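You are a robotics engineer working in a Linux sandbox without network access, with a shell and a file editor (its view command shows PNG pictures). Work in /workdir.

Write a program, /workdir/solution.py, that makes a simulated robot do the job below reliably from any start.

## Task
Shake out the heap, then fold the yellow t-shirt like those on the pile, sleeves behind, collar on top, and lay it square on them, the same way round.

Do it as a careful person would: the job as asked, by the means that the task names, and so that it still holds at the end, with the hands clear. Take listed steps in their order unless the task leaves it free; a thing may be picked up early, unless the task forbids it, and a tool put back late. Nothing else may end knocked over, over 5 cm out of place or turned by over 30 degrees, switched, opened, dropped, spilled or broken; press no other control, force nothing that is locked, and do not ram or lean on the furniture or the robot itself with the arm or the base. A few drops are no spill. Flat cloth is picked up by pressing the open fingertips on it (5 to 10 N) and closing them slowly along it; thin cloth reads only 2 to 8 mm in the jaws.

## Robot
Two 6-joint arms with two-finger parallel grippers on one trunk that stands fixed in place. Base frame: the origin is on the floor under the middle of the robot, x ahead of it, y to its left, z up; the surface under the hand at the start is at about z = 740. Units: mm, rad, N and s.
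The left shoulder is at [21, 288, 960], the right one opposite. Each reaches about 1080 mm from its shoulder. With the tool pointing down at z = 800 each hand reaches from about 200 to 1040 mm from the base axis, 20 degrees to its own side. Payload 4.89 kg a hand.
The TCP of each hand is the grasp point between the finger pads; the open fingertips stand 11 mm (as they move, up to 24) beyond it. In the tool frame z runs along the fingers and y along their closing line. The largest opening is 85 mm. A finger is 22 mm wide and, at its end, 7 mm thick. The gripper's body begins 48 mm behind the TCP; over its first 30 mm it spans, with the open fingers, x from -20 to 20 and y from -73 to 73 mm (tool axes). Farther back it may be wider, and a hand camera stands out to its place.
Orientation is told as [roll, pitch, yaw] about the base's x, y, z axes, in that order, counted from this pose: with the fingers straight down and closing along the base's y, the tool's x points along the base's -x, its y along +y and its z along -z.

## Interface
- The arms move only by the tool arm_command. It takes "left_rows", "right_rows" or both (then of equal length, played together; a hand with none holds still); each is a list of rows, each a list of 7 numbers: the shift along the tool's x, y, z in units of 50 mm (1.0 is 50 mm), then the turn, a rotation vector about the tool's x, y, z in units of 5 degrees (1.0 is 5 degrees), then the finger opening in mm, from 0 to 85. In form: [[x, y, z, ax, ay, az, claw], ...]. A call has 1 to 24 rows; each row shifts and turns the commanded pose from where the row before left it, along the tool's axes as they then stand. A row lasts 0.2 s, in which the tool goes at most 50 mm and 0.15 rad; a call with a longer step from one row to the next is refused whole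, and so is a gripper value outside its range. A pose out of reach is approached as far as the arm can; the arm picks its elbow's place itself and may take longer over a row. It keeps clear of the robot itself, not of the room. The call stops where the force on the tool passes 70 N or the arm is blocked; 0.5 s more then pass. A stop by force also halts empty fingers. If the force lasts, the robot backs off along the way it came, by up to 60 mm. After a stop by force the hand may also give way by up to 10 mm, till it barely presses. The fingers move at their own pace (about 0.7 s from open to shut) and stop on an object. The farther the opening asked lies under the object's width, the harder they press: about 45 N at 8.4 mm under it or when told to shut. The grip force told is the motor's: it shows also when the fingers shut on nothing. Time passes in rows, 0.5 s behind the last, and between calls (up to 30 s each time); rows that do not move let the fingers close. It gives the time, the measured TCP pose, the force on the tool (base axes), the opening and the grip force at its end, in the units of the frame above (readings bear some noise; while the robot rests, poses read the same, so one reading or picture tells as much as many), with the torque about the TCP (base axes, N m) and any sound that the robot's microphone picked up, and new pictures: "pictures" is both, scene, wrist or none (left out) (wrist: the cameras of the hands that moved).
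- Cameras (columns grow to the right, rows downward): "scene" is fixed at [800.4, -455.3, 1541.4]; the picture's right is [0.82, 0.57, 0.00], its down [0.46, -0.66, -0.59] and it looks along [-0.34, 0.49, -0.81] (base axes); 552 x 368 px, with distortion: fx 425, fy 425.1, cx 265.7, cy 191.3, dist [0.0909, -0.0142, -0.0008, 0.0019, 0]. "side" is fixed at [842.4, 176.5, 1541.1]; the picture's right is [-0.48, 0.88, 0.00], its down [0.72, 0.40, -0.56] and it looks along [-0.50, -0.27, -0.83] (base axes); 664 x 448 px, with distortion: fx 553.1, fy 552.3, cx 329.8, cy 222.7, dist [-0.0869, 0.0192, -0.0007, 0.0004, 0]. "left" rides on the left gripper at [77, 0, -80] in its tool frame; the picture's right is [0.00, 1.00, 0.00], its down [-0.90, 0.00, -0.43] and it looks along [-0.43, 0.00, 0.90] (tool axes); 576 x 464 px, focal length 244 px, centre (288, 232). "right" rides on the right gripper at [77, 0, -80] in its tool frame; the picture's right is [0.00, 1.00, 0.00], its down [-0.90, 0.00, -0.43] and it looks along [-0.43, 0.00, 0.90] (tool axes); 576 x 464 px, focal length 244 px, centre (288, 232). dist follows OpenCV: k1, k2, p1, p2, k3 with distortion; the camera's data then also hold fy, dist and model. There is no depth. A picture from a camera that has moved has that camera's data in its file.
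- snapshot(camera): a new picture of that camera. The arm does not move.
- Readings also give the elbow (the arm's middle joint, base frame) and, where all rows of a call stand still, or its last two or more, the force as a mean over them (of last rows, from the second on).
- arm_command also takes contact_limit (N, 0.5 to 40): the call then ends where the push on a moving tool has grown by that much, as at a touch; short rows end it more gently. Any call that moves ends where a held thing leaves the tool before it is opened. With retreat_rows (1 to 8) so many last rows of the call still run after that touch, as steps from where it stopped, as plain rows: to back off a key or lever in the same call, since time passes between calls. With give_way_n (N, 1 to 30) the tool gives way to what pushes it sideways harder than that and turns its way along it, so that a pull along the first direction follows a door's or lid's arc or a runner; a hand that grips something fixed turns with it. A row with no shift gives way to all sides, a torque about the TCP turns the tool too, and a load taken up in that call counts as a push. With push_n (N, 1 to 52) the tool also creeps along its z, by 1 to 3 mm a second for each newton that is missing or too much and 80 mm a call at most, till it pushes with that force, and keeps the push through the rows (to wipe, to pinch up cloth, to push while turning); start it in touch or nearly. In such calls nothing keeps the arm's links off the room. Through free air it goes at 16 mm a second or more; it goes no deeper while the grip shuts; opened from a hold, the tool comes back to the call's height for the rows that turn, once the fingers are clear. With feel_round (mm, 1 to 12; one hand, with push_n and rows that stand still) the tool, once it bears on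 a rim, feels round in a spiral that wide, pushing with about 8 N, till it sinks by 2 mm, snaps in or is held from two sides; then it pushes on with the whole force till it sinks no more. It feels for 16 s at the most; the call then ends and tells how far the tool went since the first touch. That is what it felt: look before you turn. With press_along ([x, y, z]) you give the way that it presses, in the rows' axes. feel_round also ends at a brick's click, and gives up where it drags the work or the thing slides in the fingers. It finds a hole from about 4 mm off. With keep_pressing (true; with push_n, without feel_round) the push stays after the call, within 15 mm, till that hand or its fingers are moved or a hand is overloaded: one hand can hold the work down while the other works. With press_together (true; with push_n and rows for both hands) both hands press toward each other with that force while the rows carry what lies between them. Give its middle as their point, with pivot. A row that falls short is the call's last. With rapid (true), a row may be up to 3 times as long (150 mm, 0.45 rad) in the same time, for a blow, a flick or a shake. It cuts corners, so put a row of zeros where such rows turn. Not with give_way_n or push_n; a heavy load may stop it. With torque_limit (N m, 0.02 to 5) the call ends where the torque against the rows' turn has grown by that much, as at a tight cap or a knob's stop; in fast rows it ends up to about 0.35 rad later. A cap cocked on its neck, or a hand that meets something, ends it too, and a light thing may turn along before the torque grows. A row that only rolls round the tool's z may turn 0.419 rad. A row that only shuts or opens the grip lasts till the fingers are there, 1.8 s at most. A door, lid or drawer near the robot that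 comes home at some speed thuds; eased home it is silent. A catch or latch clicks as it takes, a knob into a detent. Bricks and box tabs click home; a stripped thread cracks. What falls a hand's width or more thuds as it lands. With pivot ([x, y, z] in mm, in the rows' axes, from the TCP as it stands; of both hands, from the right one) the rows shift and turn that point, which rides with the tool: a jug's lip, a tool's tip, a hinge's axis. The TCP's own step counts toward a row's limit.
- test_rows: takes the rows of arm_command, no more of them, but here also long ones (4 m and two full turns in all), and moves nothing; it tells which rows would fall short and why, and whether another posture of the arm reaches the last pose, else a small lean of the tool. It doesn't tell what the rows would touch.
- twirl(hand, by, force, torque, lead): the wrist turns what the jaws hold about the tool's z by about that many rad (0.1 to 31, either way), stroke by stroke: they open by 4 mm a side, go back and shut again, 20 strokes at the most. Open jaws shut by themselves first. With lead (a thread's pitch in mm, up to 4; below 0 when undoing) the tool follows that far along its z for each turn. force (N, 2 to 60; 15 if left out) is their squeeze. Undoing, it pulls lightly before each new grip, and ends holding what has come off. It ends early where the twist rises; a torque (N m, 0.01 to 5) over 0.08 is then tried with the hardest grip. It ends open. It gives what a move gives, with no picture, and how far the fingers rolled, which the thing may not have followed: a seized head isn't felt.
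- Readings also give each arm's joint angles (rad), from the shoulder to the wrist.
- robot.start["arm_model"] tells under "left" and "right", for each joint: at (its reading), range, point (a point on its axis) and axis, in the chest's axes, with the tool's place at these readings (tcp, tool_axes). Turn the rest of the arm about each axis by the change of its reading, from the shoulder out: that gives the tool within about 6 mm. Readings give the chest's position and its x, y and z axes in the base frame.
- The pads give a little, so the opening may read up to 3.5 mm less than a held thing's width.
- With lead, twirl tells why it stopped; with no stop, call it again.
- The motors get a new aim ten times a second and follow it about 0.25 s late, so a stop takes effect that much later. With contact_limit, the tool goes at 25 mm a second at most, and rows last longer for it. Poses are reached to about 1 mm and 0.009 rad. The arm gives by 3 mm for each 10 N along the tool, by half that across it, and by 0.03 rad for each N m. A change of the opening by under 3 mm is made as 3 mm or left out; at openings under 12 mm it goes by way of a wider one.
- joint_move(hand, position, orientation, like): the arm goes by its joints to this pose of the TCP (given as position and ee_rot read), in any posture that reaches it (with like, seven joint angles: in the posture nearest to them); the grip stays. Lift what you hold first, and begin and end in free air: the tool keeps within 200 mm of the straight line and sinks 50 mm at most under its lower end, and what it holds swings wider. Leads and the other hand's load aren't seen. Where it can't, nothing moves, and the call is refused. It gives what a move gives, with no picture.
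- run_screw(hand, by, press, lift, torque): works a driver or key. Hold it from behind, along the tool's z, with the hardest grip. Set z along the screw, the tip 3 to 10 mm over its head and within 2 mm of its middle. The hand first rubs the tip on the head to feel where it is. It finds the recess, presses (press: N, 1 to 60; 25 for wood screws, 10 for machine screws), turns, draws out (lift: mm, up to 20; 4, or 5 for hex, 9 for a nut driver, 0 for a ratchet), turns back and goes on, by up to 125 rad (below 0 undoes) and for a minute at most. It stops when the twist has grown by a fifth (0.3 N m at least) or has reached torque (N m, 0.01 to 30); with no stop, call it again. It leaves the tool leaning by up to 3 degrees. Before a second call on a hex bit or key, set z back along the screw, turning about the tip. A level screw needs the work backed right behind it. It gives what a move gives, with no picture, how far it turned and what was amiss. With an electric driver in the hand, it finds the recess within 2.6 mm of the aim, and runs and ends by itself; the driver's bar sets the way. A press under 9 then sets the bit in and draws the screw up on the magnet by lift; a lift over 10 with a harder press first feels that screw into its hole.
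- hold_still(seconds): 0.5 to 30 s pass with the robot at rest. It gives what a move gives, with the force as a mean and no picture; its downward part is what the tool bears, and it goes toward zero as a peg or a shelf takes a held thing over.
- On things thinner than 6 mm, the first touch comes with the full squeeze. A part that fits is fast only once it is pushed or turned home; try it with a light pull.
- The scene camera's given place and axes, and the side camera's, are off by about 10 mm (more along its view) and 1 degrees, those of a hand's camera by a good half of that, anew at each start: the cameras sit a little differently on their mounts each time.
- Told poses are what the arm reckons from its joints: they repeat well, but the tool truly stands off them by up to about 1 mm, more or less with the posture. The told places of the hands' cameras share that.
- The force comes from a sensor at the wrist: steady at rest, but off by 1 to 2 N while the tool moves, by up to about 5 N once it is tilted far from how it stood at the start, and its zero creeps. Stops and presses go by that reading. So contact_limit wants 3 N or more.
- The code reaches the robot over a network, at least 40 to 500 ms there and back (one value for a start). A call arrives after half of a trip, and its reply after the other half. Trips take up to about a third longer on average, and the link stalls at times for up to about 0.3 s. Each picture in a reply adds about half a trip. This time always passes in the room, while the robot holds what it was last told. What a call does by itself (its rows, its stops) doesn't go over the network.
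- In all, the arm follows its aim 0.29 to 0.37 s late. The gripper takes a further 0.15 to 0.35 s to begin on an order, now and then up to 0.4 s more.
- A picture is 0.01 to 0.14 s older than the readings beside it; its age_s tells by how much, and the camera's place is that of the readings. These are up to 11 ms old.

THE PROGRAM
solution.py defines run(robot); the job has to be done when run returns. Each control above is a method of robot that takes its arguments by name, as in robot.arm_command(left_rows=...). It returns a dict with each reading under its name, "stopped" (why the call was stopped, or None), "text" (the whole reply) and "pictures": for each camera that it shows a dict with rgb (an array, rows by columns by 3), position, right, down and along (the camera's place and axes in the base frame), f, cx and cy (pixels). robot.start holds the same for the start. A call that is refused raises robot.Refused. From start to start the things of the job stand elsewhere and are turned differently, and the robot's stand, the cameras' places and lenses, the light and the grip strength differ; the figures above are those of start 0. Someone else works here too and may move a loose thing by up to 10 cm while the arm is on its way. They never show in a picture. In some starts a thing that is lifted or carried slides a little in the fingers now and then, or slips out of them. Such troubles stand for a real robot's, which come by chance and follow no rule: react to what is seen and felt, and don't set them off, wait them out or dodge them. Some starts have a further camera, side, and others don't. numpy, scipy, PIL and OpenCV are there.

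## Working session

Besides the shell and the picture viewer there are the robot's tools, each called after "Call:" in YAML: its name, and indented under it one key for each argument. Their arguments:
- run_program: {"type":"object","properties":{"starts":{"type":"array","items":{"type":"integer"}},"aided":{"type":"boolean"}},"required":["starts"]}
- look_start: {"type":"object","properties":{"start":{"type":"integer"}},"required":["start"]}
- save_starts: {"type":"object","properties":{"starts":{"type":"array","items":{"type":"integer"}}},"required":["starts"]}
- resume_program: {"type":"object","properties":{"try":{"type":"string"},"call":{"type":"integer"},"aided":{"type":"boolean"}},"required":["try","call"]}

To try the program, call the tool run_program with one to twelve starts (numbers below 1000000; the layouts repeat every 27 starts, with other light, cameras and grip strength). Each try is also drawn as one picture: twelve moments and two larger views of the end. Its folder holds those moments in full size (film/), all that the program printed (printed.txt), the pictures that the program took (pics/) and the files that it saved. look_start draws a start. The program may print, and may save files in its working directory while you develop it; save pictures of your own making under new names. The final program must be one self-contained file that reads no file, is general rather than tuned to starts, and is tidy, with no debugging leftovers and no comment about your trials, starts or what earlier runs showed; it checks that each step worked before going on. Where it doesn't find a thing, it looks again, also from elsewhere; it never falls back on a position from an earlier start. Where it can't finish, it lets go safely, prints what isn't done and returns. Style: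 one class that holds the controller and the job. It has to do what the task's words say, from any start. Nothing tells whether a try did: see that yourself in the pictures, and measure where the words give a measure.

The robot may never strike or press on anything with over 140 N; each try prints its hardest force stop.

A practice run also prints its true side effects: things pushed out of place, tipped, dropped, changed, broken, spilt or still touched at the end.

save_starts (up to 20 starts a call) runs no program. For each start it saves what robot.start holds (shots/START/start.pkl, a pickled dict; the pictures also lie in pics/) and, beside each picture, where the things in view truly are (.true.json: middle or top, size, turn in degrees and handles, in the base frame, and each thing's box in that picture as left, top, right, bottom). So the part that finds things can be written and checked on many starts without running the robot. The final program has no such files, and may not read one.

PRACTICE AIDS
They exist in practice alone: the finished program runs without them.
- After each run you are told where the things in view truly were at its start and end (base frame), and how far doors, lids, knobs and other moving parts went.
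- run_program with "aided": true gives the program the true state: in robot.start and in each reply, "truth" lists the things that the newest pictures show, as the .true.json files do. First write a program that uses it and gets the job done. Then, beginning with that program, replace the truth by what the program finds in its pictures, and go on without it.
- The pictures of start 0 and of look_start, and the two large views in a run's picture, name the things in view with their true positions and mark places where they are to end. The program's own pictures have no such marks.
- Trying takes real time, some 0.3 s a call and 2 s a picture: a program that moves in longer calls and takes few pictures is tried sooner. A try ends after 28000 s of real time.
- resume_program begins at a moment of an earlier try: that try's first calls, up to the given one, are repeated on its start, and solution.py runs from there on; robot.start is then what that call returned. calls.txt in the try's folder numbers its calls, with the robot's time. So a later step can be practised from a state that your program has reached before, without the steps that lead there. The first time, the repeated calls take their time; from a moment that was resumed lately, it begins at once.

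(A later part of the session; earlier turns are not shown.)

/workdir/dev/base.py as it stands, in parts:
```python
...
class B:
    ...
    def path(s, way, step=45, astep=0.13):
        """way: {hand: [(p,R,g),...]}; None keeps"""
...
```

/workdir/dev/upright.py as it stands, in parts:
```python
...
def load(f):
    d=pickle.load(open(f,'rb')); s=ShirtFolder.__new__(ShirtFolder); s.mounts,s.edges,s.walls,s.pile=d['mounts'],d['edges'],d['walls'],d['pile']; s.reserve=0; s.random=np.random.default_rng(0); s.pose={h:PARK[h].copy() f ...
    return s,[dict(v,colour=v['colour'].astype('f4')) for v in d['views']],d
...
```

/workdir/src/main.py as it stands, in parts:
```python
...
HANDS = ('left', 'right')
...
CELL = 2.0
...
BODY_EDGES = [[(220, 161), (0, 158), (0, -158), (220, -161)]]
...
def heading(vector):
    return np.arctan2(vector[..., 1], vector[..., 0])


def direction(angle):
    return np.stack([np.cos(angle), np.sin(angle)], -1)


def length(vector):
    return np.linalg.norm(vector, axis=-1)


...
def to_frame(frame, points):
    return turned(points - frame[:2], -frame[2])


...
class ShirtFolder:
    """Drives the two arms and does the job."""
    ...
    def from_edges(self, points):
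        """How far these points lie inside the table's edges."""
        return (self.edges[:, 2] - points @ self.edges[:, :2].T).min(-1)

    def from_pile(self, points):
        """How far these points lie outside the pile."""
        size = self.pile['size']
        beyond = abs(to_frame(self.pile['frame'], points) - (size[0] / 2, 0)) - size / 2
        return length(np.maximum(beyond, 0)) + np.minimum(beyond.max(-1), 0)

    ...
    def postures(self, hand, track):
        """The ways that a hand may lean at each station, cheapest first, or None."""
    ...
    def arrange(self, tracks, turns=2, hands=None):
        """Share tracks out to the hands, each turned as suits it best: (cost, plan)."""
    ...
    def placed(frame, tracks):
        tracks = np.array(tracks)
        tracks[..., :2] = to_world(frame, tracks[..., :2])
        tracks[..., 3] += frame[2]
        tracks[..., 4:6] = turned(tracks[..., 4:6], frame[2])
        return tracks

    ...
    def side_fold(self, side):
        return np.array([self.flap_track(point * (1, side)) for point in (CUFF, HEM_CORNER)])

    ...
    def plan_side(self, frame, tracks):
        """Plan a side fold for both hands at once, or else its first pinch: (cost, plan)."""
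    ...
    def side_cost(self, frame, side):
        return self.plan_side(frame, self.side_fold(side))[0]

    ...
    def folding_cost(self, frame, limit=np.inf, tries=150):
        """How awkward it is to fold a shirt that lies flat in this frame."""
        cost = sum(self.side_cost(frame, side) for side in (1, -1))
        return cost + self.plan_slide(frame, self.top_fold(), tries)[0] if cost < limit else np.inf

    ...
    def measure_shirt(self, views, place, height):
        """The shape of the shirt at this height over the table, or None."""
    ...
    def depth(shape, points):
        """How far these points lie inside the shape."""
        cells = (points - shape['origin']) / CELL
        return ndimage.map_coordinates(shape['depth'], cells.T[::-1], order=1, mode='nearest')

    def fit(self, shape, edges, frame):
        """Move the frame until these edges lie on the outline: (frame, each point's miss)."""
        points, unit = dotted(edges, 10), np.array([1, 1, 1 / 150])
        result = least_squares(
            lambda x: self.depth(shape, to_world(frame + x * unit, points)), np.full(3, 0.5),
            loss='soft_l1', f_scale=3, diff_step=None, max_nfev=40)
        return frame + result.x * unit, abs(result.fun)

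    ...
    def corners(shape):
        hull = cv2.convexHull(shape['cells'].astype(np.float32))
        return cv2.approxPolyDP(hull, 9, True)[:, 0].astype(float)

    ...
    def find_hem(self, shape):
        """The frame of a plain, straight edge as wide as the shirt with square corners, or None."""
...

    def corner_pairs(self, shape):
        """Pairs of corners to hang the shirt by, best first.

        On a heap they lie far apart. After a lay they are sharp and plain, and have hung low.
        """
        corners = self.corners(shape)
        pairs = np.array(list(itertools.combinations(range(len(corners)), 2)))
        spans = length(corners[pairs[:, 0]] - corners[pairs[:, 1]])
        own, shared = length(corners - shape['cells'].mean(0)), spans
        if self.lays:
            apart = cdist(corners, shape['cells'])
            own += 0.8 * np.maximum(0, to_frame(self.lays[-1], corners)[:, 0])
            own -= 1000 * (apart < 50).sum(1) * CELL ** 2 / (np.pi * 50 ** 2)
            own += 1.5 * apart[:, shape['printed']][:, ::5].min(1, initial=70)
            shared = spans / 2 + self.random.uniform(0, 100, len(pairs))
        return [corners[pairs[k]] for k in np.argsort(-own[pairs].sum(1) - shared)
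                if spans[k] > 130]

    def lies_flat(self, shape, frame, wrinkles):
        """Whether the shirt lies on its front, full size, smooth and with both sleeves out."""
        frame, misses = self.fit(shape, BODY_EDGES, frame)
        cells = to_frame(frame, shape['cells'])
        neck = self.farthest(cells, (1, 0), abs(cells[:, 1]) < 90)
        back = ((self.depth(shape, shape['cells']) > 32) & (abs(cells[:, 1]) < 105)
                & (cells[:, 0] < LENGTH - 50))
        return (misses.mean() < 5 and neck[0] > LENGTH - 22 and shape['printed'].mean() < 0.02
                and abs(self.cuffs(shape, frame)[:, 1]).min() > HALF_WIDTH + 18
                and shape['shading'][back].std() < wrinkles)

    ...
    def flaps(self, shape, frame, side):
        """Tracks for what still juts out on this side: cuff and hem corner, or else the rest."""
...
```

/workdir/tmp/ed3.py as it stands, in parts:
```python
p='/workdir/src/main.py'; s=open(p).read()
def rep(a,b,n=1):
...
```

```bash
cd /workdir; python3 dev/ends.py 045; cat > tmp/d24.py <<'E'
import sys,re; sys.path.insert(0,'/workdir/dev')
from upright import *
np.set_printoptions(precision=1,suppress=True,linewidth=220)
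f=sorted(glob.glob('runs/045_start571/v*.pkl'))
s,v,D=load(f[4]); sh=s.measure_shirt(v,D['place'],3); fr=s.fit(sh,BODY_EDGES,s.find_hem(sh))[0]; print(fr,s.pile['size'],s.folding_cost(fr))
for side in (1,-1):
    tr=s.flaps(sh,fr,side); print(side,s.side_cost(fr,side),[t[1,:2] for t in tr],[t[-3,:2] for t in tr],s.plan_side(fr,tr)[0],[s.arrange([t])[0] for t in s.placed(fr,tr)],[s.arrange([t])[0] for t in s.placed(fr,s.side_fold(side))])
    for t in s.placed(fr,tr):
        print(t[1,:2],s.from_edges(t[1,:2]),s.from_pile(t[1,:2]),[s.postures(h,t) is not None for h in HANDS])
E
python3 tmp/d24.py
```

```text
[ 782.4 -314.4    1.9] [214.7 183.1] 14.81769736041354
1 0.0 [array([345.9, 211. ]), array([ 18. , 172.9])] [array([345.9,   2.2]), array([18. , 28.3])] inf [inf, inf] [np.float64(0.0), np.float64(0.0)]
[476.  -49.3] 7.9885378931240325 507.99655812659057 [False, False]
[ 612.3 -350. ] 4.316274598124608 224.4247632019993 [False, False]
-1 1.271036312475247 [array([ 292.2, -206. ]), array([  18. , -167.3])] [array([292.2,  -7.2]), array([ 18. , -33.8])] 2.8111022142754516 [np.float64(1.2898533530654037), np.float64(1.5212488612100485)] [np.float64(0.6729160665436789), np.float64(0.5981202459315682)]
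[889.4  26.7] 246.57961798880513 342.14014024640755 [True, False]
[ 936.2 -246.2] 306.7554520241722 78.94941569416721 [False, True]
```

View /workdir/tmp/v.jpg

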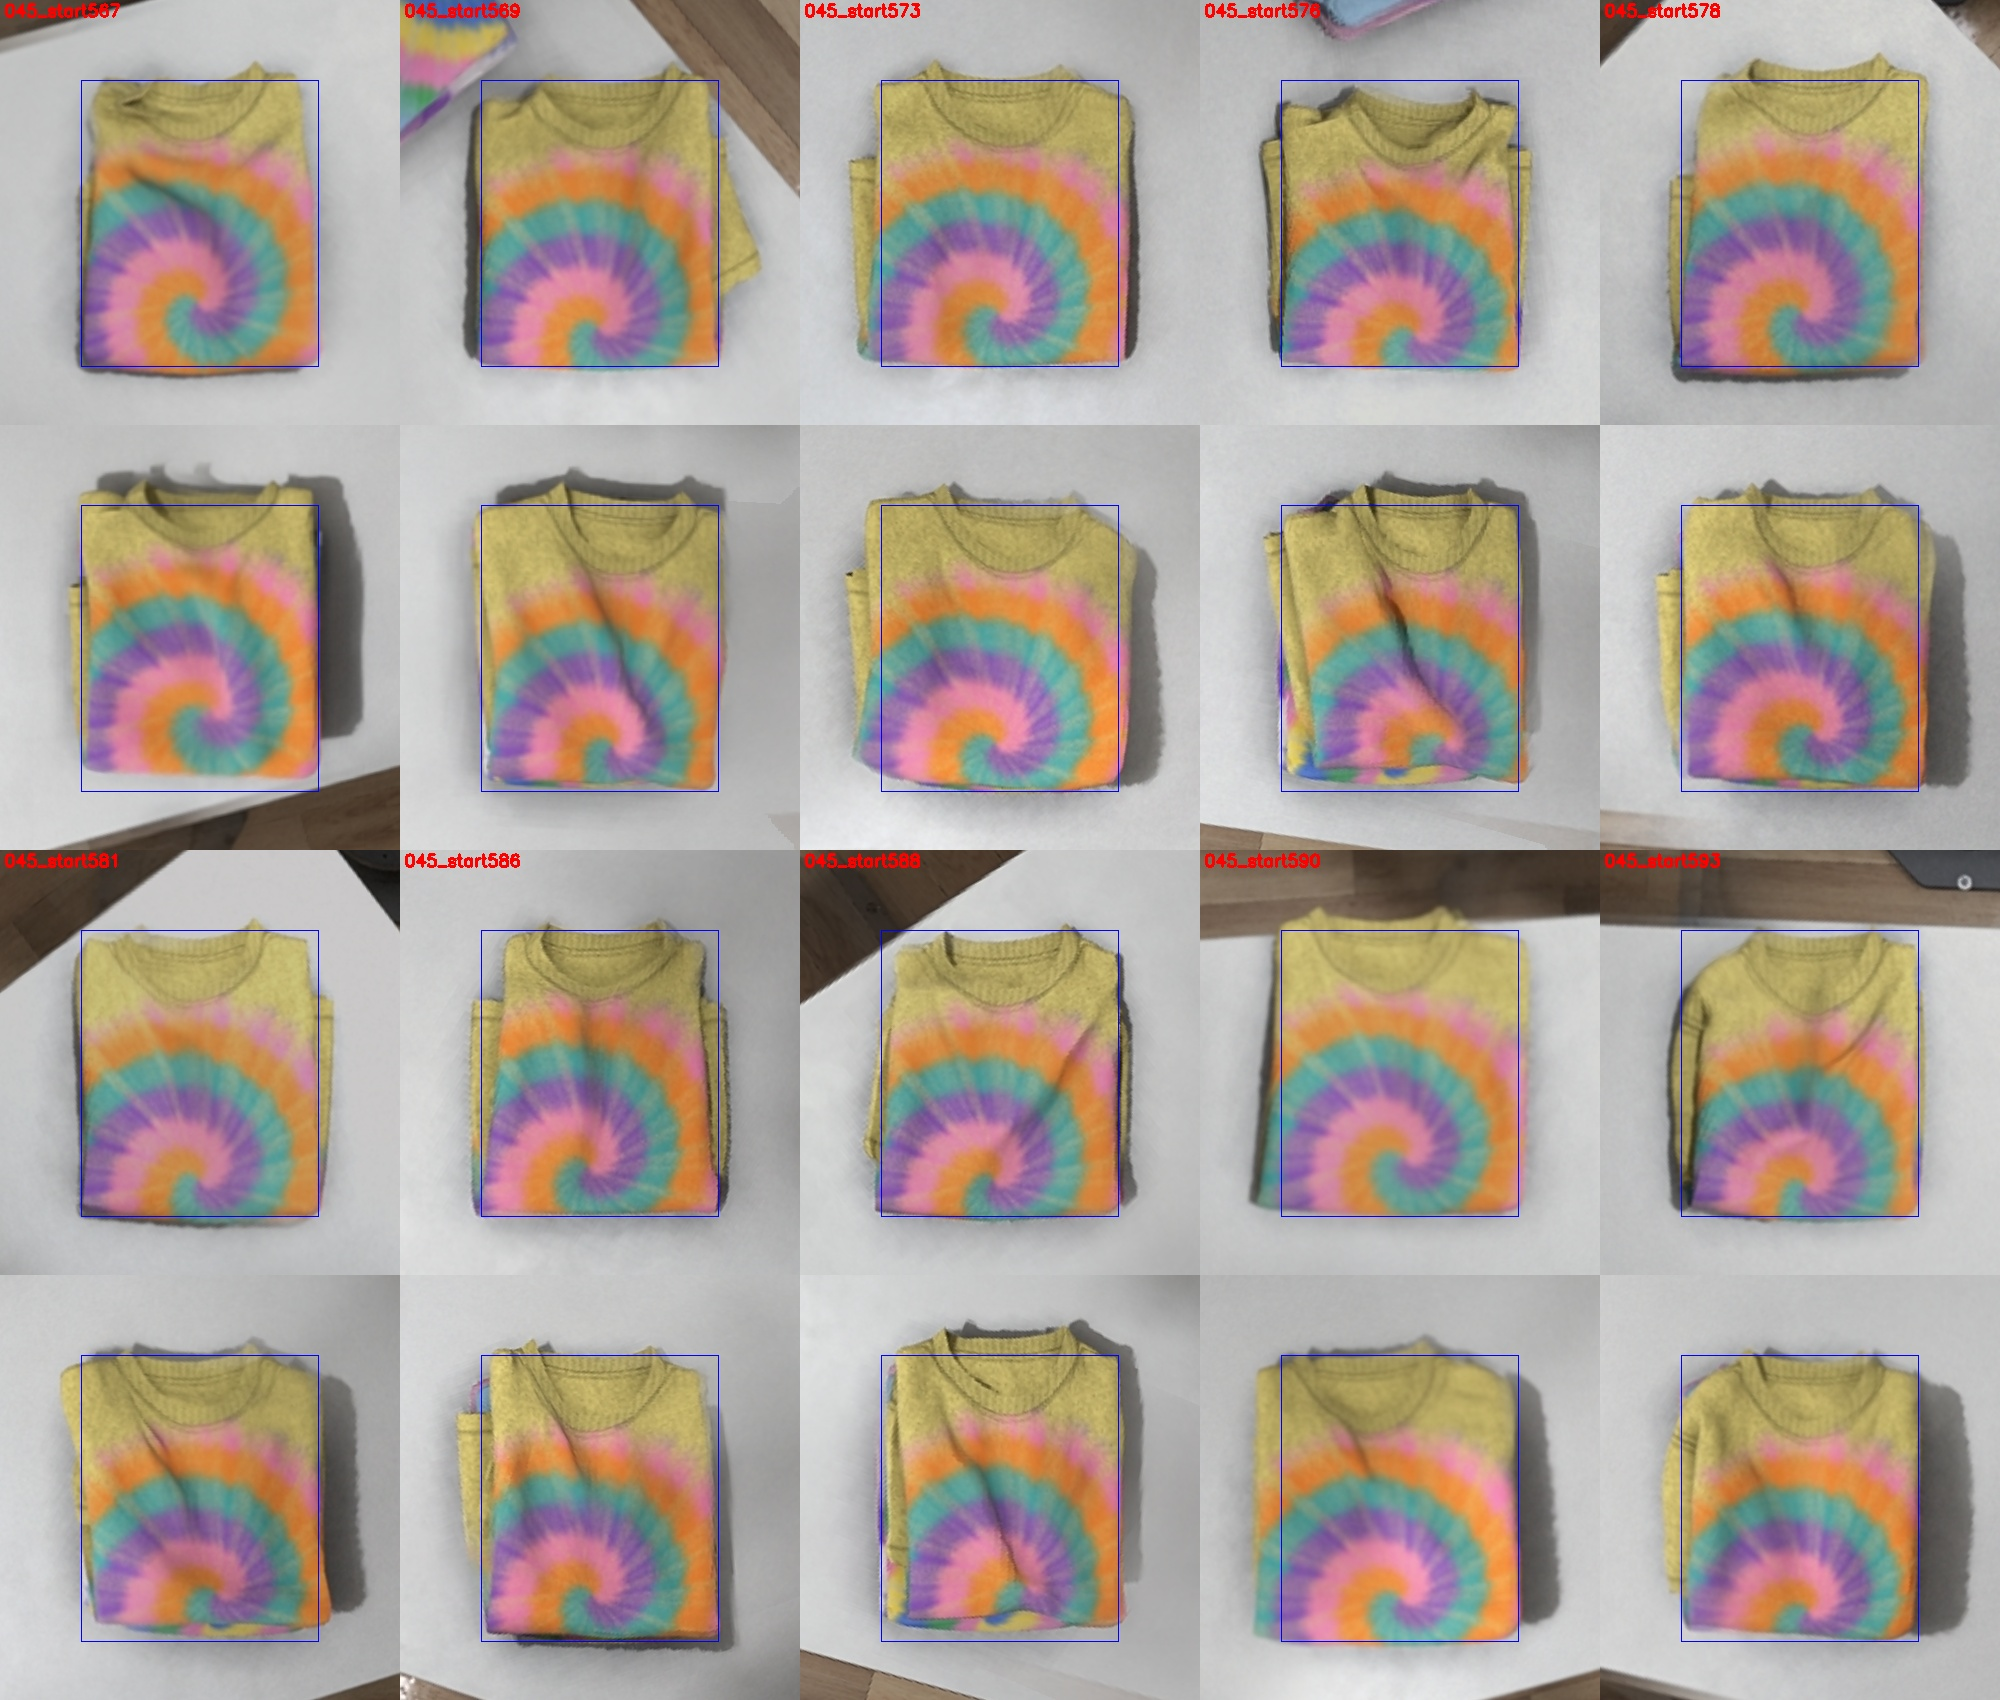

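```bash
cd /workdir; cat dev/grips.py; for n in 578 581 590 586; do echo $n; grep -n -E "^   T|^> attempt|^> shake_and_lay|^> fold_sides" runs/045_start$n/log.txt | awk '/ T /{k++} /attempt/{printf "A@%d ",k} /shake_and/{printf "L@%d ",k} /fold_sides/{printf "S@%d ",k} END{print ""}'; ls runs/045_start$n/v*.pkl | wc -l; done
```

```text
"grips.py run start first count: looks with the pinches that followed them"
import sys,re; sys.path.insert(0,'/workdir/dev')
from upright import *
def pics(d):
    log=open(d+'/log.txt').read().split('\n'); fs=sorted(glob.glob(d+'/v*.pkl')); first=[i for i,x in enumerate(fs) if pickle.load(open(x,'rb'))['truth']][0]; n=0; out=[]; last=None
    for l in log:
        n+=l.startswith('   T')
        if l.startswith('< (') and 'array' in l: last=1
        if l.startswith('> fold_sides'):
            out.append(cv2.imread(fs[first+n-1][:-3]+'jpg'))
        if 'push_n' in l and last:
            last=None; f=fs[first+n-1]; D=pickle.load(open(f,'rb')); im=cv2.imread(f[:-3]+'jpg'); P=lambda p:(int((p[0]-D['place'][0]+300)/1.25),int((D['place'][1]+300-p[1])/1.25))
            for m in re.findall(r'\[(-?\d+), (-?\d+), \d+\] g=([\d.]+)',l): cv2.circle(im,P((int(m[0]),int(m[1]))),12,(0,0,255),3); cv2.putText(im,m[2],P((int(m[0])+15,int(m[1]))),0,0.8,(0,0,255),2)
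            for p,t in zip(D['truth']['own_corners'],'HHCC'): cv2.putText(im,t,tuple(np.add(P(p),(-8,8)).tolist()),0,0.8,(255,0,0),2)
            out.append(im)
    return out
rows=[]; w=int(sys.argv[2])
for a in sys.argv[3:]:
    n,k=(a.split(':')+['0'])[:2]; ims=[cv2.resize(i,(w,w),interpolation=cv2.INTER_AREA) for i in pics(f'runs/{sys.argv[1]}_start{n}')[int(k):]]; c=1920//w
    while len(ims)%c: ims.append(np.zeros((w,w,3),'u1'))
    rows+=[np.hstack(ims[i:i+c]) for i in range(0,len(ims),c)]
cv2.imwrite('tmp/v.jpg',np.vstack(rows))
578
A@0 L@2 L@3 L@5 L@6 L@8 L@10 L@12 L@14 L@15 S@16 
22
581
A@0 L@2 L@4 S@5 A@10 L@11 L@14 L@15 L@16 L@17 L@18 L@19 L@21 L@23 S@24 
30
590
A@0 L@2 L@4 S@5 A@9 L@12 L@14 L@15 S@16 A@22 L@23 L@26 L@28 L@30 L@32 L@34 L@36 L@38 S@39 
46
586
A@0 L@2 L@4 L@6 S@7 A@14 L@15 L@18 L@20 L@22 L@23 L@24 L@26 S@27 
33
```

```bash
cd /workdir; python3 dev/grips.py 045 274 578:1 581:4 590:9 586:5 567:1
```

```text
(no output)
```

View /workdir/tmp/v.jpg

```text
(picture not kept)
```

```bash
cd /workdir; grep -l pairs.pkl tmp/*.py; cat tmp/d16.py | head -40; ls -d runs/* | cut -d_ -f1 | uniq -c | tail -22 | tr '\n' ' '
```

```text
tmp/d16.py
tmp/d17.py
tmp/d23.py
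import sys,re; sys.path.insert(0,'/workdir/dev')
from upright import *
data=[]
for d in sorted(glob.glob('runs/04[0-4]_*')):
    log=open(d+'/log.txt').read().split('\n'); fs=sorted(glob.glob(d+'/v*.pkl'))
    first=[i for i,x in enumerate(fs) if pickle.load(open(x,'rb'))['truth']][0]; n=0; held=None; seen=set(); cnt=0
    for i,l in enumerate(log):
        n+=l.startswith('   T')
        if l.startswith('< set_down') :
            held=np.array([(int(a),int(b)) for a,b in re.findall(r'\[(-?\d+), (-?\d+), \d+\]',log[i-3])]); cnt+=1
        if l.startswith('< find_hem None') and cnt:
            f=fs[first+n-1]; s,views,D=load(f); sh=s.measure_shirt(views,D['place'],3)
            if sh is not None: data.append(dict(f=f,held=held,shape=dict(cells=sh['cells'].astype('f4'),printed=sh['printed']),truth=np.array(D['truth']['own_corners'])[:,:2],open=D['truth']['lies_open']))
print(len(data)); pickle.dump(data,open('tmp/pairs.pkl','wb'))
      1 runs/024       1 runs/025      12 runs/026       8 runs/027       1 runs/028      12 runs/029       8 runs/030       1 runs/031       1 runs/032       1 runs/033       1 runs/034       1 runs/035       1 runs/036       1 runs/037       1 runs/038       1 runs/039      12 runs/040      12 runs/041      12 runs/042      12 runs/043      12 runs/044      12 runs/045 
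```

```bash
cd /workdir; sed -e "s/04\[0-4\]/04[0-5]/" -e "s/shape=dict(cells=sh\['cells'\].astype('f4'),printed=sh\['printed'\])/shape=dict(sh,cells=sh['cells'].astype('f4'),depth=sh['depth'].astype('f4'),shading=sh['shading'].astype('f4'))/" -e "s/and cnt:/and cnt and held.size and 'fold_sides' not in ''.join([x for x in log[:i] if x.startswith('> fold_sides') or x.startswith('> shake_and')][-1:]):/" tmp/d16.py > tmp/d25.py; time python3 tmp/d25.py
cat > tmp/d26.py <<'E'
import sys,re,collections; sys.path.insert(0,'/workdir/dev')
from upright import *
from scipy.optimize import minimize
np.set_printoptions(precision=2,suppress=True,linewidth=200)
data=pickle.load(open('tmp/pairs.pkl','rb'))
def kind(pair,T):
    k=[]
    for p in pair:
        d=length(T-p)-(0,0,25,25); k.append(d.argmin() if d.min()<45 else None)
    if None in k: return 'one' if k!=[None,None] else 'none'
    k=tuple(sorted(k)); return {(0,1):'HH',(2,3):'CC',(1,2):'side',(0,3):'side',(0,2):'diag',(1,3):'diag'}.get(k,'same')
val=dict(HH=1,CC=1,side=.55,diag=.35,same=0,one=.15,none=0)
names='far behind blunt pdist span hemlike wide lineprint short open rough'.split()
F=[]
for D in data:
    sh=D['shape']; H=D['held']; mid=sh['cells'].mean(0); o=H.mean(0)
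    a=heading(H[0]-H[-1])+np.pi/2 if len(H)>1 else heading(mid-o)
    if (mid-o)@direction(a)<0: a+=np.pi
    C=ShirtFolder.corners(sh); pairs=np.array(list(itertools.combinations(range(len(C)),2))); spans=length(C[pairs[:,0]]-C[pairs[:,1]]); pairs=pairs[spans>130]; spans=spans[spans>130]
    ap=cdist(C,sh['cells'])
    own=[length(C-mid)/100,np.maximum(0,to_frame(np.r_[o,a],C)[:,0])/100,(ap<50).sum(1)*4/(np.pi*2500)*10,ap[:,sh['printed']][:,::5].min(1,initial=70)/70]
    lines=np.linspace(C[pairs[:,0]],C[pairs[:,1]],20,axis=1); dep=ShirtFolder.depth(sh,lines.reshape(-1,2)).reshape(len(pairs),-1)
    pc=sh['cells'][sh['printed']][::5]; lp=(cdist(lines.reshape(-1,2),pc).min(1,initial=99)<30).reshape(len(pairs),-1).mean(1)
    hem=np.exp(-((spans-295)/35)**2-(abs(dep).mean(1)/9)**2)*(lp<0.15)
    rough=np.array([sh['shading'][(x<45)&(x>8)].std() for x in ap])*30
    X=np.c_[np.array(own).T[pairs].sum(1),spans/100,hem,np.exp(-((spans-440)/40)**2),lp,np.maximum(0,260-spans)/100,np.minimum(dep.mean(1),40)/40,rough[pairs].sum(1)]
    k=[kind(C[p],D['truth']) for p in pairs]; F.append((X,np.array([val[x] for x in k]),np.array(k)))
pickle.dump(F,open('tmp/F.pkl','wb'))
print(len(F),'best possible',np.mean([v.max() for X,v,k in F]),collections.Counter(k[v.argmax()] for X,v,k in F))
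def value(w,F,T=1):
    t=0
    for X,v,k in F:
        m=X@w/T; p=np.exp(m-m.max()); t+=p@v/p.sum()
    return t/len(F)
def kinds(w):
    c=collections.Counter(str(k[(X@w).argmax()]) for X,v,k in F); return dict(c)
old=np.array([100,80,-100,105,50,0,0,0,0,0,0])/25; print('old',value(old,F),kinds(old))
def fit(F,use,reg=0.002):
    w=np.zeros(len(names))
    def f(x): w[use]=x; return -value(w,F)+reg*(x**2).sum()/4
    w[use]=minimize(f,old[use]/2,method='BFGS').x; return w
for use in ([0,1,2,3,4],[0,1,2,3,4,5],[0,1,2,3,4,5,6],[0,1,2,3,4,5,8],[0,1,2,3,4,5,7],[0,1,2,3,4,5,9],[0,1,2,3,4,5,10],list(range(11))):
    w=fit(F,use); cv=np.mean([value(fit([f for i,f in enumerate(F) if i*4//len(F)!=k],use),[f for i,f in enumerate(F) if i*4//len(F)==k]) for k in range(4)])
    print(w,round(value(w,F),3),'cv',round(cv,3),kinds(w))
E
time python3 tmp/d26.py
```

```text
75
75 best possible 0.8893333333333334 Counter({np.str_('CC'): 41, np.str_('HH'): 20, np.str_('side'): 7, np.str_('diag'): 4, np.str_('one'): 3})
old 0.45204940593318405 {'none': 6, 'side': 20, 'one': 22, 'HH': 3, 'diag': 9, 'CC': 15}
[ 2.18  3.8  -2.29  2.    3.72  0.    0.    0.    0.    0.    0.  ] 0.452 cv 0.422 {'one': 23, 'side': 16, 'HH': 3, 'diag': 10, 'CC': 17, 'none': 6}
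[ 2.19  3.78 -2.28  1.99  3.72  0.56  0.    0.    0.    0.    0.  ] 0.452 cv 0.423 {'one': 23, 'side': 16, 'HH': 3, 'diag': 10, 'CC': 17, 'none': 6}
[ 2.21  3.75 -2.27  1.98  3.71  0.54 -0.12  0.    0.    0.    0.  ] 0.452 cv 0.428 {'one': 24, 'side': 16, 'HH': 3, 'diag': 10, 'CC': 17, 'none': 5}
[ 2.12  3.59 -2.46  2.26  3.71  0.62  0.    0.    1.83  0.    0.  ] 0.456 cv 0.424 {'one': 24, 'side': 15, 'HH': 4, 'diag': 10, 'CC': 17, 'none': 5}
[ 1.83  3.85 -2.27  2.04  3.74  0.66  0.    1.08  0.    0.    0.  ] 0.453 cv 0.422 {'one': 25, 'side': 15, 'HH': 3, 'diag': 9, 'CC': 17, 'none': 6}
[ 1.71  3.5  -2.07  2.05  4.29  0.56  0.    0.    0.   -1.41  0.  ] 0.456 cv 0.431 {'one': 20, 'side': 18, 'HH': 3, 'diag': 9, 'CC': 17, 'none': 8}
[ 2.41  0.45 -4.74  1.86 -0.57  3.61  0.    0.    0.    0.   -4.24] 0.496 cv 0.428 {'HH': 7, 'side': 26, 'one': 20, 'CC': 14, 'diag': 4, 'none': 4}
[ 2.41  0.46 -4.76  1.76 -0.72  3.72 -0.71  1.16 -0.15  0.31 -4.06] 0.499 cv 0.416 {'HH': 10, 'side': 23, 'one': 21, 'CC': 14, 'diag': 3, 'none': 4}
real	0m12.634s
user	0m7.839s
sys	0m3.048s

real	0m10.754s
user	0m10.716s
sys	0m0.095s
```

```bash
cd /workdir; cat > tmp/d27.py <<'E'
import pickle,numpy as np,collections
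from scipy.optimize import minimize
np.set_printoptions(precision=2,suppress=True,linewidth=200)
F=pickle.load(open('tmp/F.pkl','rb')); names='far behind blunt pdist span hemlike wide lineprint short open rough'.split()
X=np.vstack([f[0] for f in F]); K=np.concatenate([f[2] for f in F]); print(names)
for k in ('HH','CC','side','diag','one','none'): print(k.ljust(5),(K==k).sum(),X[K==k].mean(0),'hem>.3:',(X[K==k,5]>.3).sum(),'>.6',(X[K==k,5]>.6).sum())
print(np.sort(X[K=='HH',4])); print(np.sort(X[K=='CC',4]))
def value(w,F): return np.mean([(lambda p:p@v/p.sum())(np.exp(2.5*(X@w-(X@w).max()))) for X,v,k in F])
def kinds(w): return dict(collections.Counter(str(k[(X@w).argmax()]) for X,v,k in F))
def fit(F,use):
    w=np.zeros(len(names))
    def f(x):
        w[use]=x; t=0
        for X,v,k in F:
            m=X@w; p=np.exp(m-m.max()); t-=np.log((p@(v**3)+1e-9)/p.sum())*v.max()**3
        return t/len(F)+0.004*(x**2).sum()
    w[use]=minimize(f,np.zeros(len(use)),method='BFGS').x; return w
for use in ([0,1,2,3,4],[0,1,2,3,4,5],[0,1,2,3,4,5,6],[0,1,2,3,4,5,8],[0,1,2,3,4,5,7],[0,1,2,3,4,5,9],[0,1,2,3,4,5,10],[0,2,3,4,5,10],[0,2,3,5,10],list(range(11))):
    w=fit(F,use); cv=np.mean([value(fit([f for i,f in enumerate(F) if i*4//len(F)!=k],use),[f for i,f in enumerate(F) if i*4//len(F)==k]) for k in range(4)])
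    print(w,round(value(w,F),3),'cv',round(cv,3),kinds(w))
E
python3 tmp/d27.py
```

```text
['far', 'behind', 'blunt', 'pdist', 'span', 'hemlike', 'wide', 'lineprint', 'short', 'open', 'rough']
HH    46 [4.05 2.93 6.33 1.86 2.5  0.12 0.   0.06 0.21 0.2  2.96] hem>.3: 7 >.6 0
CC    103 [4.19 3.16 6.8  1.87 3.89 0.   0.42 0.27 0.04 0.73 2.98] hem>.3: 0 >.6 0
side  114 [ 4.12  3.23  6.62  1.86  2.91  0.04  0.03  0.09  0.18 -0.01  2.75] hem>.3: 3 >.6 0
diag  156 [4.3  2.5  6.79 1.83 3.98 0.   0.44 0.3  0.05 0.61 3.3 ] hem>.3: 1 >.6 0
one   942 [3.99 2.85 7.17 1.78 3.16 0.01 0.2  0.23 0.19 0.5  2.96] hem>.3: 8 >.6 3
none  389 [3.78 2.67 7.71 1.7  3.15 0.01 0.24 0.3  0.22 0.59 2.93] hem>.3: 2 >.6 0
[1.33 1.38 1.64 1.88 1.93 1.96 2.1  2.14 2.15 2.18 2.27 2.31 2.31 2.32 2.37 2.39 2.43 2.49 2.53 2.53 2.54 2.55 2.56 2.57 2.59 2.62 2.62 2.64 2.68 2.71 2.74 2.74 2.76 2.79 2.81 2.82 2.84 2.85 2.86
 2.89 2.93 2.96 3.   3.   3.03 3.14]
[1.77 1.92 1.94 2.1  2.12 2.16 2.36 2.48 2.5  2.55 2.57 2.59 2.71 2.74 2.85 2.86 2.89 2.91 2.92 2.94 2.96 3.02 3.02 3.04 3.12 3.19 3.24 3.26 3.32 3.36 3.37 3.57 3.64 3.69 3.73 3.75 3.8  3.85 3.89
 3.93 3.93 3.95 3.97 3.99 4.06 4.08 4.12 4.13 4.15 4.15 4.19 4.21 4.21 4.23 4.24 4.25 4.25 4.3  4.31 4.31 4.32 4.33 4.33 4.37 4.37 4.41 4.44 4.45 4.45 4.45 4.46 4.47 4.49 4.53 4.54 4.54 4.55 4.55
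 4.55 4.6  4.61 4.65 4.65 4.71 4.74 4.74 4.75 4.75 4.75 4.76 4.77 4.79 4.79 4.79 4.8  4.8  4.81 4.83 4.85 4.87 4.87 4.89 4.92]
[-0.59  0.53 -1.76  1.61  0.36  0.    0.    0.    0.    0.    0.  ] 0.44 cv 0.42 {'one': 23, 'side': 21, 'HH': 3, 'CC': 15, 'diag': 7, 'none': 6}
[-0.49  0.43 -1.86  1.58  0.2   1.32  0.    0.    0.    0.    0.  ] 0.447 cv 0.423 {'one': 23, 'side': 19, 'HH': 6, 'diag': 7, 'CC': 14, 'none': 6}
[-0.47  0.44 -1.85  1.55  0.33  1.19 -0.5   0.    0.    0.    0.  ] 0.45 cv 0.424 {'one': 25, 'side': 20, 'HH': 5, 'diag': 6, 'CC': 13, 'none': 6}
[-0.49  0.43 -1.86  1.58  0.2   1.32  0.    0.   -0.01  0.    0.  ] 0.447 cv 0.417 {'one': 23, 'side': 19, 'HH': 6, 'diag': 7, 'CC': 14, 'none': 6}
[-0.45  0.39 -1.97  1.86  0.01  1.54  0.    1.02  0.    0.    0.  ] 0.461 cv 0.431 {'one': 22, 'side': 21, 'HH': 6, 'diag': 6, 'CC': 14, 'none': 6}
[ 0.05  0.32 -2.15  1.78 -0.47  1.76  0.    0.    0.    1.35  0.  ] 0.458 cv 0.405 {'one': 26, 'side': 11, 'HH': 8, 'CC': 16, 'diag': 8, 'none': 6}
[-0.37  0.38 -1.89  1.45  0.14  1.34  0.    0.    0.    0.   -0.17] 0.452 cv 0.422 {'one': 22, 'side': 21, 'HH': 7, 'diag': 5, 'CC': 15, 'none': 5}
[-0.37  0.   -2.09  1.14 -0.09  1.39  0.    0.    0.    0.   -0.63] 0.47 cv 0.431 {'HH': 9, 'side': 22, 'one': 20, 'CC': 14, 'diag': 4, 'none': 6}
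[-0.47  0.   -2.07  1.11  0.    1.45  0.    0.    0.    0.   -0.64] 0.469 cv 0.439 {'HH': 8, 'side': 22, 'one': 21, 'CC': 14, 'diag': 4, 'none': 6}
[ 0.16  0.32 -2.17  2.   -0.57  1.69 -0.46  0.89 -0.34  1.34 -0.01] 0.472 cv 0.406 {'HH': 12, 'one': 20, 'side': 13, 'diag': 8, 'CC': 15, 'none': 7}
```

```bash
cd /workdir; cat > tmp/d28.py <<'E'
import sys,re,collections; sys.path.insert(0,'/workdir/dev')
from upright import *
np.set_printoptions(precision=2,suppress=True,linewidth=200)
data=pickle.load(open('tmp/pairs.pkl','rb'))
def kind(pair,T):
    k=[]
    for p in pair:
        d=length(T-p)-(0,0,25,25); k.append(d.argmin() if d.min()<45 else None)
    if None in k: return 'one' if k!=[None,None] else 'none'
    k=tuple(sorted(k)); return {(0,1):'HH',(2,3):'CC',(1,2):'side',(0,3):'side',(0,2):'diag',(1,3):'diag'}.get(k,'same')
rows=[]
for n,D in enumerate(data):
    sh=D['shape']; C=ShirtFolder.corners(sh); ap=cdist(C,sh['cells']); blunt=(ap<50).sum(1)*4/(np.pi*2500)
    for i,j in itertools.combinations(range(len(C)),2):
        a,b=C[i],C[j]; span=length(a-b)
        if not 235<span<335: continue
        line=np.linspace(a,b,20); dep=ShirtFolder.depth(sh,line)
        if abs(dep).mean()>14: continue
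        near=cdist(sh['cells'],line).min(1); band=(near>6)&(near<55)
        rows.append((n,kind((a,b),D['truth']),span,abs(dep).mean(),dep.mean(),sh['printed'][band].mean(),max(blunt[i],blunt[j]),sh['shading'][band&(ShirtFolder.depth(sh,sh['cells'])>14)].std()*100,band.sum()*4/(span*49)))
for r in sorted(rows,key=lambda r:(r[1]!='HH',r[3])): 
    if r[5]<0.1: print(r[0],r[1],np.array(r[2:]))
E
python3 tmp/d28.py
```

```text
4 HH [254.7    1.35   1.23   0.     0.37   2.62   1.14]
5 HH [248.97   1.86   0.48   0.     0.29   5.13   1.07]
0 HH [264.27   3.54   3.54   0.     0.3    1.35   1.08]
71 HH [253.15   3.76  -3.62   0.     0.29   2.75   1.08]
70 HH [255.89   3.82   2.54   0.     0.36   2.25   1.16]
73 HH [258.8    3.88   3.67   0.     0.37   2.53   1.15]
72 HH [237.45   4.25   4.25   0.     0.4    2.27   1.1 ]
6 HH [267.74   5.09   5.09   0.     0.32   3.29   1.1 ]
71 HH [273.72   5.42   5.42   0.     0.29   2.81   1.05]
65 HH [262.37   5.44   4.57   0.     0.31   1.85   1.12]
64 HH [254.03   5.95   5.86   0.     0.36   2.22   1.13]
64 HH [239.01   7.08  -6.5    0.     0.29   2.54   1.05]
4 HH [281.17   8.01   7.98   0.     0.3    2.58   1.15]
22 HH [288.69   8.04   8.04   0.     0.28   4.44   1.13]
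66 HH [262.27   8.06   8.06   0.     0.35   2.19   1.18]
24 HH [243.39   8.08   8.08   0.     0.39   4.12   1.21]
74 HH [252.58   8.12  -7.33   0.     0.27   4.03   0.94]
43 HH [256.83   8.31   8.31   0.     0.39   2.03   1.23]
70 HH [278.92   8.52   8.52   0.     0.36   2.12   1.14]
67 HH [282.31   8.94   8.94   0.     0.29   4.11   1.16]
70 HH [273.71  11.82  11.77   0.     0.34   2.33   1.24]
10 one [309.1    2.21  -0.02   0.01   0.35   4.55   1.11]
8 one [236.14   2.95  -2.76   0.     0.49   3.2    1.32]
56 one [235.49   3.6   -2.1    0.     0.41   2.11   1.19]
49 none [320.36   3.74   1.14   0.05   0.38   4.15   1.16]
74 one [271.76   3.74   2.4    0.     0.26   2.94   1.01]
49 none [299.58   3.88  -3.3    0.08   0.41   4.27   1.17]
36 one [243.52   3.9    2.84   0.     0.31   2.73   1.1 ]
24 side [271.74   4.11  -0.19   0.     0.44   3.5    1.19]
56 one [248.97   4.11   3.89   0.     0.41   2.1    1.18]
16 side [270.97   4.55  -2.     0.     0.47   6.47   1.14]
46 none [332.28   4.61  -3.8    0.02   0.39   5.07   1.11]
8 one [258.25   4.67   4.67   0.     0.49   3.08   1.25]
17 side [238.81   4.75  -3.65   0.     0.47   5.16   1.13]
47 one [299.03   5.58  -0.22   0.     0.34   6.57   1.14]
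36 one [305.01   5.89  -5.67   0.     0.3    2.87   1.05]
51 one [235.97   5.9    5.9    0.     0.36   4.7    1.14]
47 one [281.6    5.91  -5.82   0.     0.34   6.91   1.16]
57 side [261.73   6.15  -2.6    0.     0.44   3.2    1.22]
65 one [275.77   6.22   3.44   0.     0.36   3.75   1.21]
25 side [248.4    6.31   0.58   0.     0.39   3.13   1.16]
30 one [262.92   6.32  -6.22   0.02   0.39   3.59   1.2 ]
27 CC [250.06   6.43  -3.43   0.     0.36   2.63   1.06]
55 one [334.39   6.47  -4.57   0.     0.34   2.45   1.11]
40 side [239.14   6.71   6.06   0.     0.41   5.18   1.33]
50 one [242.47   6.73  -1.09   0.02   0.46   5.93   1.19]
52 one [325.04   6.9   -1.71   0.     0.28   6.91   1.04]
40 one [256.12   7.01   3.34   0.     0.46   7.61   1.25]
66 one [286.42   7.11  -0.21   0.02   0.35   2.46   1.23]
61 none [256.44   7.3   -3.07   0.     0.44   4.7    1.12]
20 one [258.52   7.33   6.09   0.     0.46   5.92   1.26]
61 none [312.47   7.52  -1.98   0.     0.36   6.32   1.14]
34 one [236.21   7.53  -6.86   0.     0.41   4.53   1.18]
49 none [257.75   7.6    7.6    0.     0.33   3.16   1.15]
53 one [236.     7.86   7.39   0.     0.36   4.24   1.27]
69 one [311.24   7.91  -4.86   0.     0.47   2.81   1.07]
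20 diag [294.33   7.92  -1.79   0.     0.35   5.32   1.13]
34 one [277.86   8.03   2.34   0.     0.36   4.23   1.14]
64 one [235.57   8.07   7.82   0.     0.35   2.6    1.19]
55 side [322.25   8.1   -4.48   0.     0.3    3.6    0.97]
67 one [243.02   8.19   6.26   0.     0.41   2.39   1.34]
5 none [242.67   8.31   6.51   0.04   0.48   3.28   1.36]
57 side [292.21   9.     4.03   0.     0.44   4.18   1.24]
55 side [332.22   9.08   6.73   0.     0.39   3.31   1.16]
6 none [242.07   9.14   8.52   0.     0.47   2.43   1.42]
50 one [276.     9.17  -2.6    0.     0.35   3.6    1.07]
50 none [294.33   9.5    3.23   0.02   0.35   3.51   1.11]
0 side [307.46   9.59  -9.51   0.     0.41   2.88   1.07]
21 none [247.62   9.65   8.9    0.02   0.48   2.43   1.41]
50 none [281.82   9.69  -5.15   0.01   0.33   3.54   1.  ]
20 CC [286.36   9.88   9.88   0.     0.45   5.48   1.29]
66 one [322.95   9.9    8.47   0.01   0.35   2.39   1.25]
61 one [266.83   9.93   9.91   0.     0.46   4.67   1.35]
7 none [235.24  10.03  10.03   0.     0.48   2.92   1.42]
74 side [275.99  10.03  -9.74   0.     0.27   3.75   0.95]
52 one [246.09  10.33 -10.21   0.     0.43   7.13   1.08]
41 one [246.33  10.56   9.     0.     0.46   3.54   1.41]
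56 one [318.03  10.58  -3.51   0.     0.42   2.45   1.07]
10 one [309.39  10.62  -3.25   0.07   0.43   3.26   1.03]
11 one [332.42  10.78  10.78   0.04   0.33   4.58   1.23]
55 one [310.06  11.01  -1.47   0.     0.39   3.45   1.12]
69 one [293.32  11.04 -10.44   0.     0.47   2.76   1.05]
46 diag [333.14  11.07   9.91   0.     0.39   4.19   1.31]
36 one [256.63  11.13  11.13   0.     0.35   2.88   1.2 ]
0 side [281.37  11.2  -10.63   0.     0.38   1.78   1.02]
18 diag [326.74  11.23   8.85   0.     0.48   7.13   1.33]
50 one [262.62  11.25 -11.17   0.     0.35   3.46   0.96]
56 one [306.81  11.3   -9.25   0.     0.42   2.59   0.99]
41 one [311.45  11.35 -11.28   0.     0.38   2.15   0.95]
40 one [311.72  11.42   8.54   0.     0.48   8.44   1.43]
45 side [295.05  11.42 -10.92   0.07   0.48   1.91   0.99]
49 one [251.87  11.55   7.24   0.     0.47   5.17   1.44]
8 one [243.68  11.64  11.64   0.     0.49   1.35   1.27]
63 one [294.24  11.88  11.88   0.     0.4    5.42   1.38]
40 none [274.    11.89  11.89   0.     0.45   3.46   1.41]
14 one [236.3   11.9   10.3    0.     0.48   2.81   1.47]
25 side [270.56  11.97   9.46   0.     0.39   2.98   1.26]
66 one [276.85  12.09  11.77   0.     0.37   2.24   1.34]
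4 side [277.51  12.16  -0.15   0.07   0.41   5.05   1.15]
28 CC [247.78  12.17  -0.72   0.     0.46   5.08   1.16]
9 one [315.09  12.2   11.26   0.     0.33   2.91   1.31]
55 one [298.67  12.52 -12.44   0.     0.34   3.81   0.91]
40 side [269.24  12.6   12.34   0.     0.4    6.24   1.3 ]
56 one [295.92  12.86  12.86   0.     0.4    2.2    1.35]
58 none [306.11  12.87  12.87   0.     0.28   2.04   1.23]
55 one [293.63  12.96  12.5    0.     0.39   2.32   1.41]
45 one [280.94  12.99  12.87   0.03   0.44   2.81   1.42]
20 one [264.44  13.    13.     0.     0.46   5.34   1.33]
65 one [289.    13.04  11.72   0.     0.4    2.69   1.39]
46 one [308.7   13.24 -13.17   0.     0.33   4.5    0.92]
59 none [287.47  13.34  13.34   0.     0.37   2.09   1.29]
49 none [241.66  13.38  13.38   0.     0.4    1.49   1.33]
63 one [326.59  13.44  12.86   0.08   0.42   5.97   1.37]
7 one [326.55  13.53 -12.93   0.     0.41   5.25   0.99]
63 one [281.46  13.55  13.55   0.     0.38   4.14   1.34]
67 one [306.15  13.72  12.78   0.     0.36   2.38   1.35]
60 one [299.71  13.93  13.21   0.     0.38   2.34   1.41]
50 one [263.21  13.96  13.48   0.01   0.47   5.03   1.45]
41 one [264.39  13.96  13.96   0.     0.48   1.82   1.5 ]
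```

```bash
cd /workdir; cat > tmp/ed4.py <<'E'
p='/workdir/src/main.py'; s=open(p).read()
def rep(a,b,n=1):
    global s
    assert s.count(a)==n,(s.count(a),a)
    s=s.replace(a,b)
def between(a,b,new):
    global s
    i=s.index(a); j=s.index(b,i); s=s[:i]+new+s[j:]
between("    def corner_pairs(self","    def lies_flat",'''    def corner_pairs(self, shape):
        """Pairs of corners to hang the shirt by, best first.

        On a heap they lie far apart. After a lay they are sharp and plain and have hung low,
        or a straight edge joins them that may be the hem.
        """
        corners, cells = self.corners(shape), shape['cells']
        pairs = np.array(list(itertools.combinations(range(len(corners)), 2)))
        lines = np.linspace(corners[pairs[:, 0]], corners[pairs[:, 1]], 20, axis=1)
        spans = length(lines[:, 0] - lines[:, -1])
        own, shared = length(corners - cells.mean(0)), spans
        if self.lays:
            apart = cdist(corners, cells)
            blunt = (apart < 50).sum(1) * CELL ** 2 / (np.pi * 50 ** 2)
            own += 0.8 * np.maximum(0, to_frame(self.lays[-1], corners)[:, 0]) - 1000 * blunt
            own += 1.5 * apart[:, shape['printed']][:, ::5].min(1, initial=70)
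            straight = np.array([abs(self.depth(shape, line)).mean() < 9 for line in lines])
            like_hem = straight & (abs(spans - 265) < 30) & (blunt[pairs].max(1) < 0.385)
            shared = spans / 2 + (100 + BONUS * like_hem) * self.random.uniform(size=len(pairs))
        return [corners[pairs[k]] for k in np.argsort(-own[pairs].sum(1) - shared)
                if spans[k] > 130]

''')
open(p,'w').write(s)
E
python3 tmp/ed4.py; cat > tmp/d23.py <<'E'
import sys,re; sys.path.insert(0,'/workdir/dev')
from upright import *
import collections,main
data=pickle.load(open('tmp/pairs.pkl','rb'))
def kind(pair,T):
    k=[]
    for p in pair:
        d=length(T-p)-(0,0,25,25); k.append(d.argmin() if d.min()<45 else None)
    if None in k: return 'one' if k!=[None,None] else 'none'
    k=tuple(sorted(k)); return {(0,1):'HH',(2,3):'CC',(1,2):'side',(0,3):'side',(0,2):'diag',(1,3):'diag'}.get(k,'same')
val=dict(HH=1,CC=1,side=.55,diag=.35,same=0,one=.15,none=0)
s=ShirtFolder.__new__(ShirtFolder); s.random=np.random.default_rng(0)
for main.BONUS in (0,200,400,700,1500):
  c=collections.Counter()
  for D in data:
    H=D['held']; mid=D['shape']['cells'].mean(0); o=H.mean(0)
    a=heading(H[0]-H[-1])+np.pi/2 if len(H)>1 and length(H[0]-H[-1])>1 else heading(mid-o)
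    if (mid-o)@direction(a)<0: a+=np.pi
    s.lays=[np.r_[o,a]]
    for _ in range(10): c[kind(s.corner_pairs(D['shape'])[0],D['truth'])]+=1/10/len(data)
  print(main.BONUS,{k:round(v,2) for k,v in sorted(c.items())},sum(val[k]*v for k,v in c.items()))
E
python3 tmp/d23.py
```

```text
0 {'CC': 0.17, 'HH': 0.03, 'diag': 0.13, 'none': 0.08, 'one': 0.33, 'side': 0.26} 0.44279999999999997
200 {'CC': 0.19, 'HH': 0.07, 'diag': 0.12, 'none': 0.08, 'one': 0.31, 'side': 0.23} 0.47593333333333304
400 {'CC': 0.19, 'HH': 0.11, 'diag': 0.12, 'none': 0.1, 'one': 0.29, 'side': 0.19} 0.48580000000000007
700 {'CC': 0.19, 'HH': 0.13, 'diag': 0.12, 'none': 0.1, 'one': 0.28, 'side': 0.18} 0.5035333333333334
1500 {'CC': 0.17, 'HH': 0.15, 'diag': 0.11, 'none': 0.11, 'one': 0.31, 'side': 0.14} 0.4920000000000002
```

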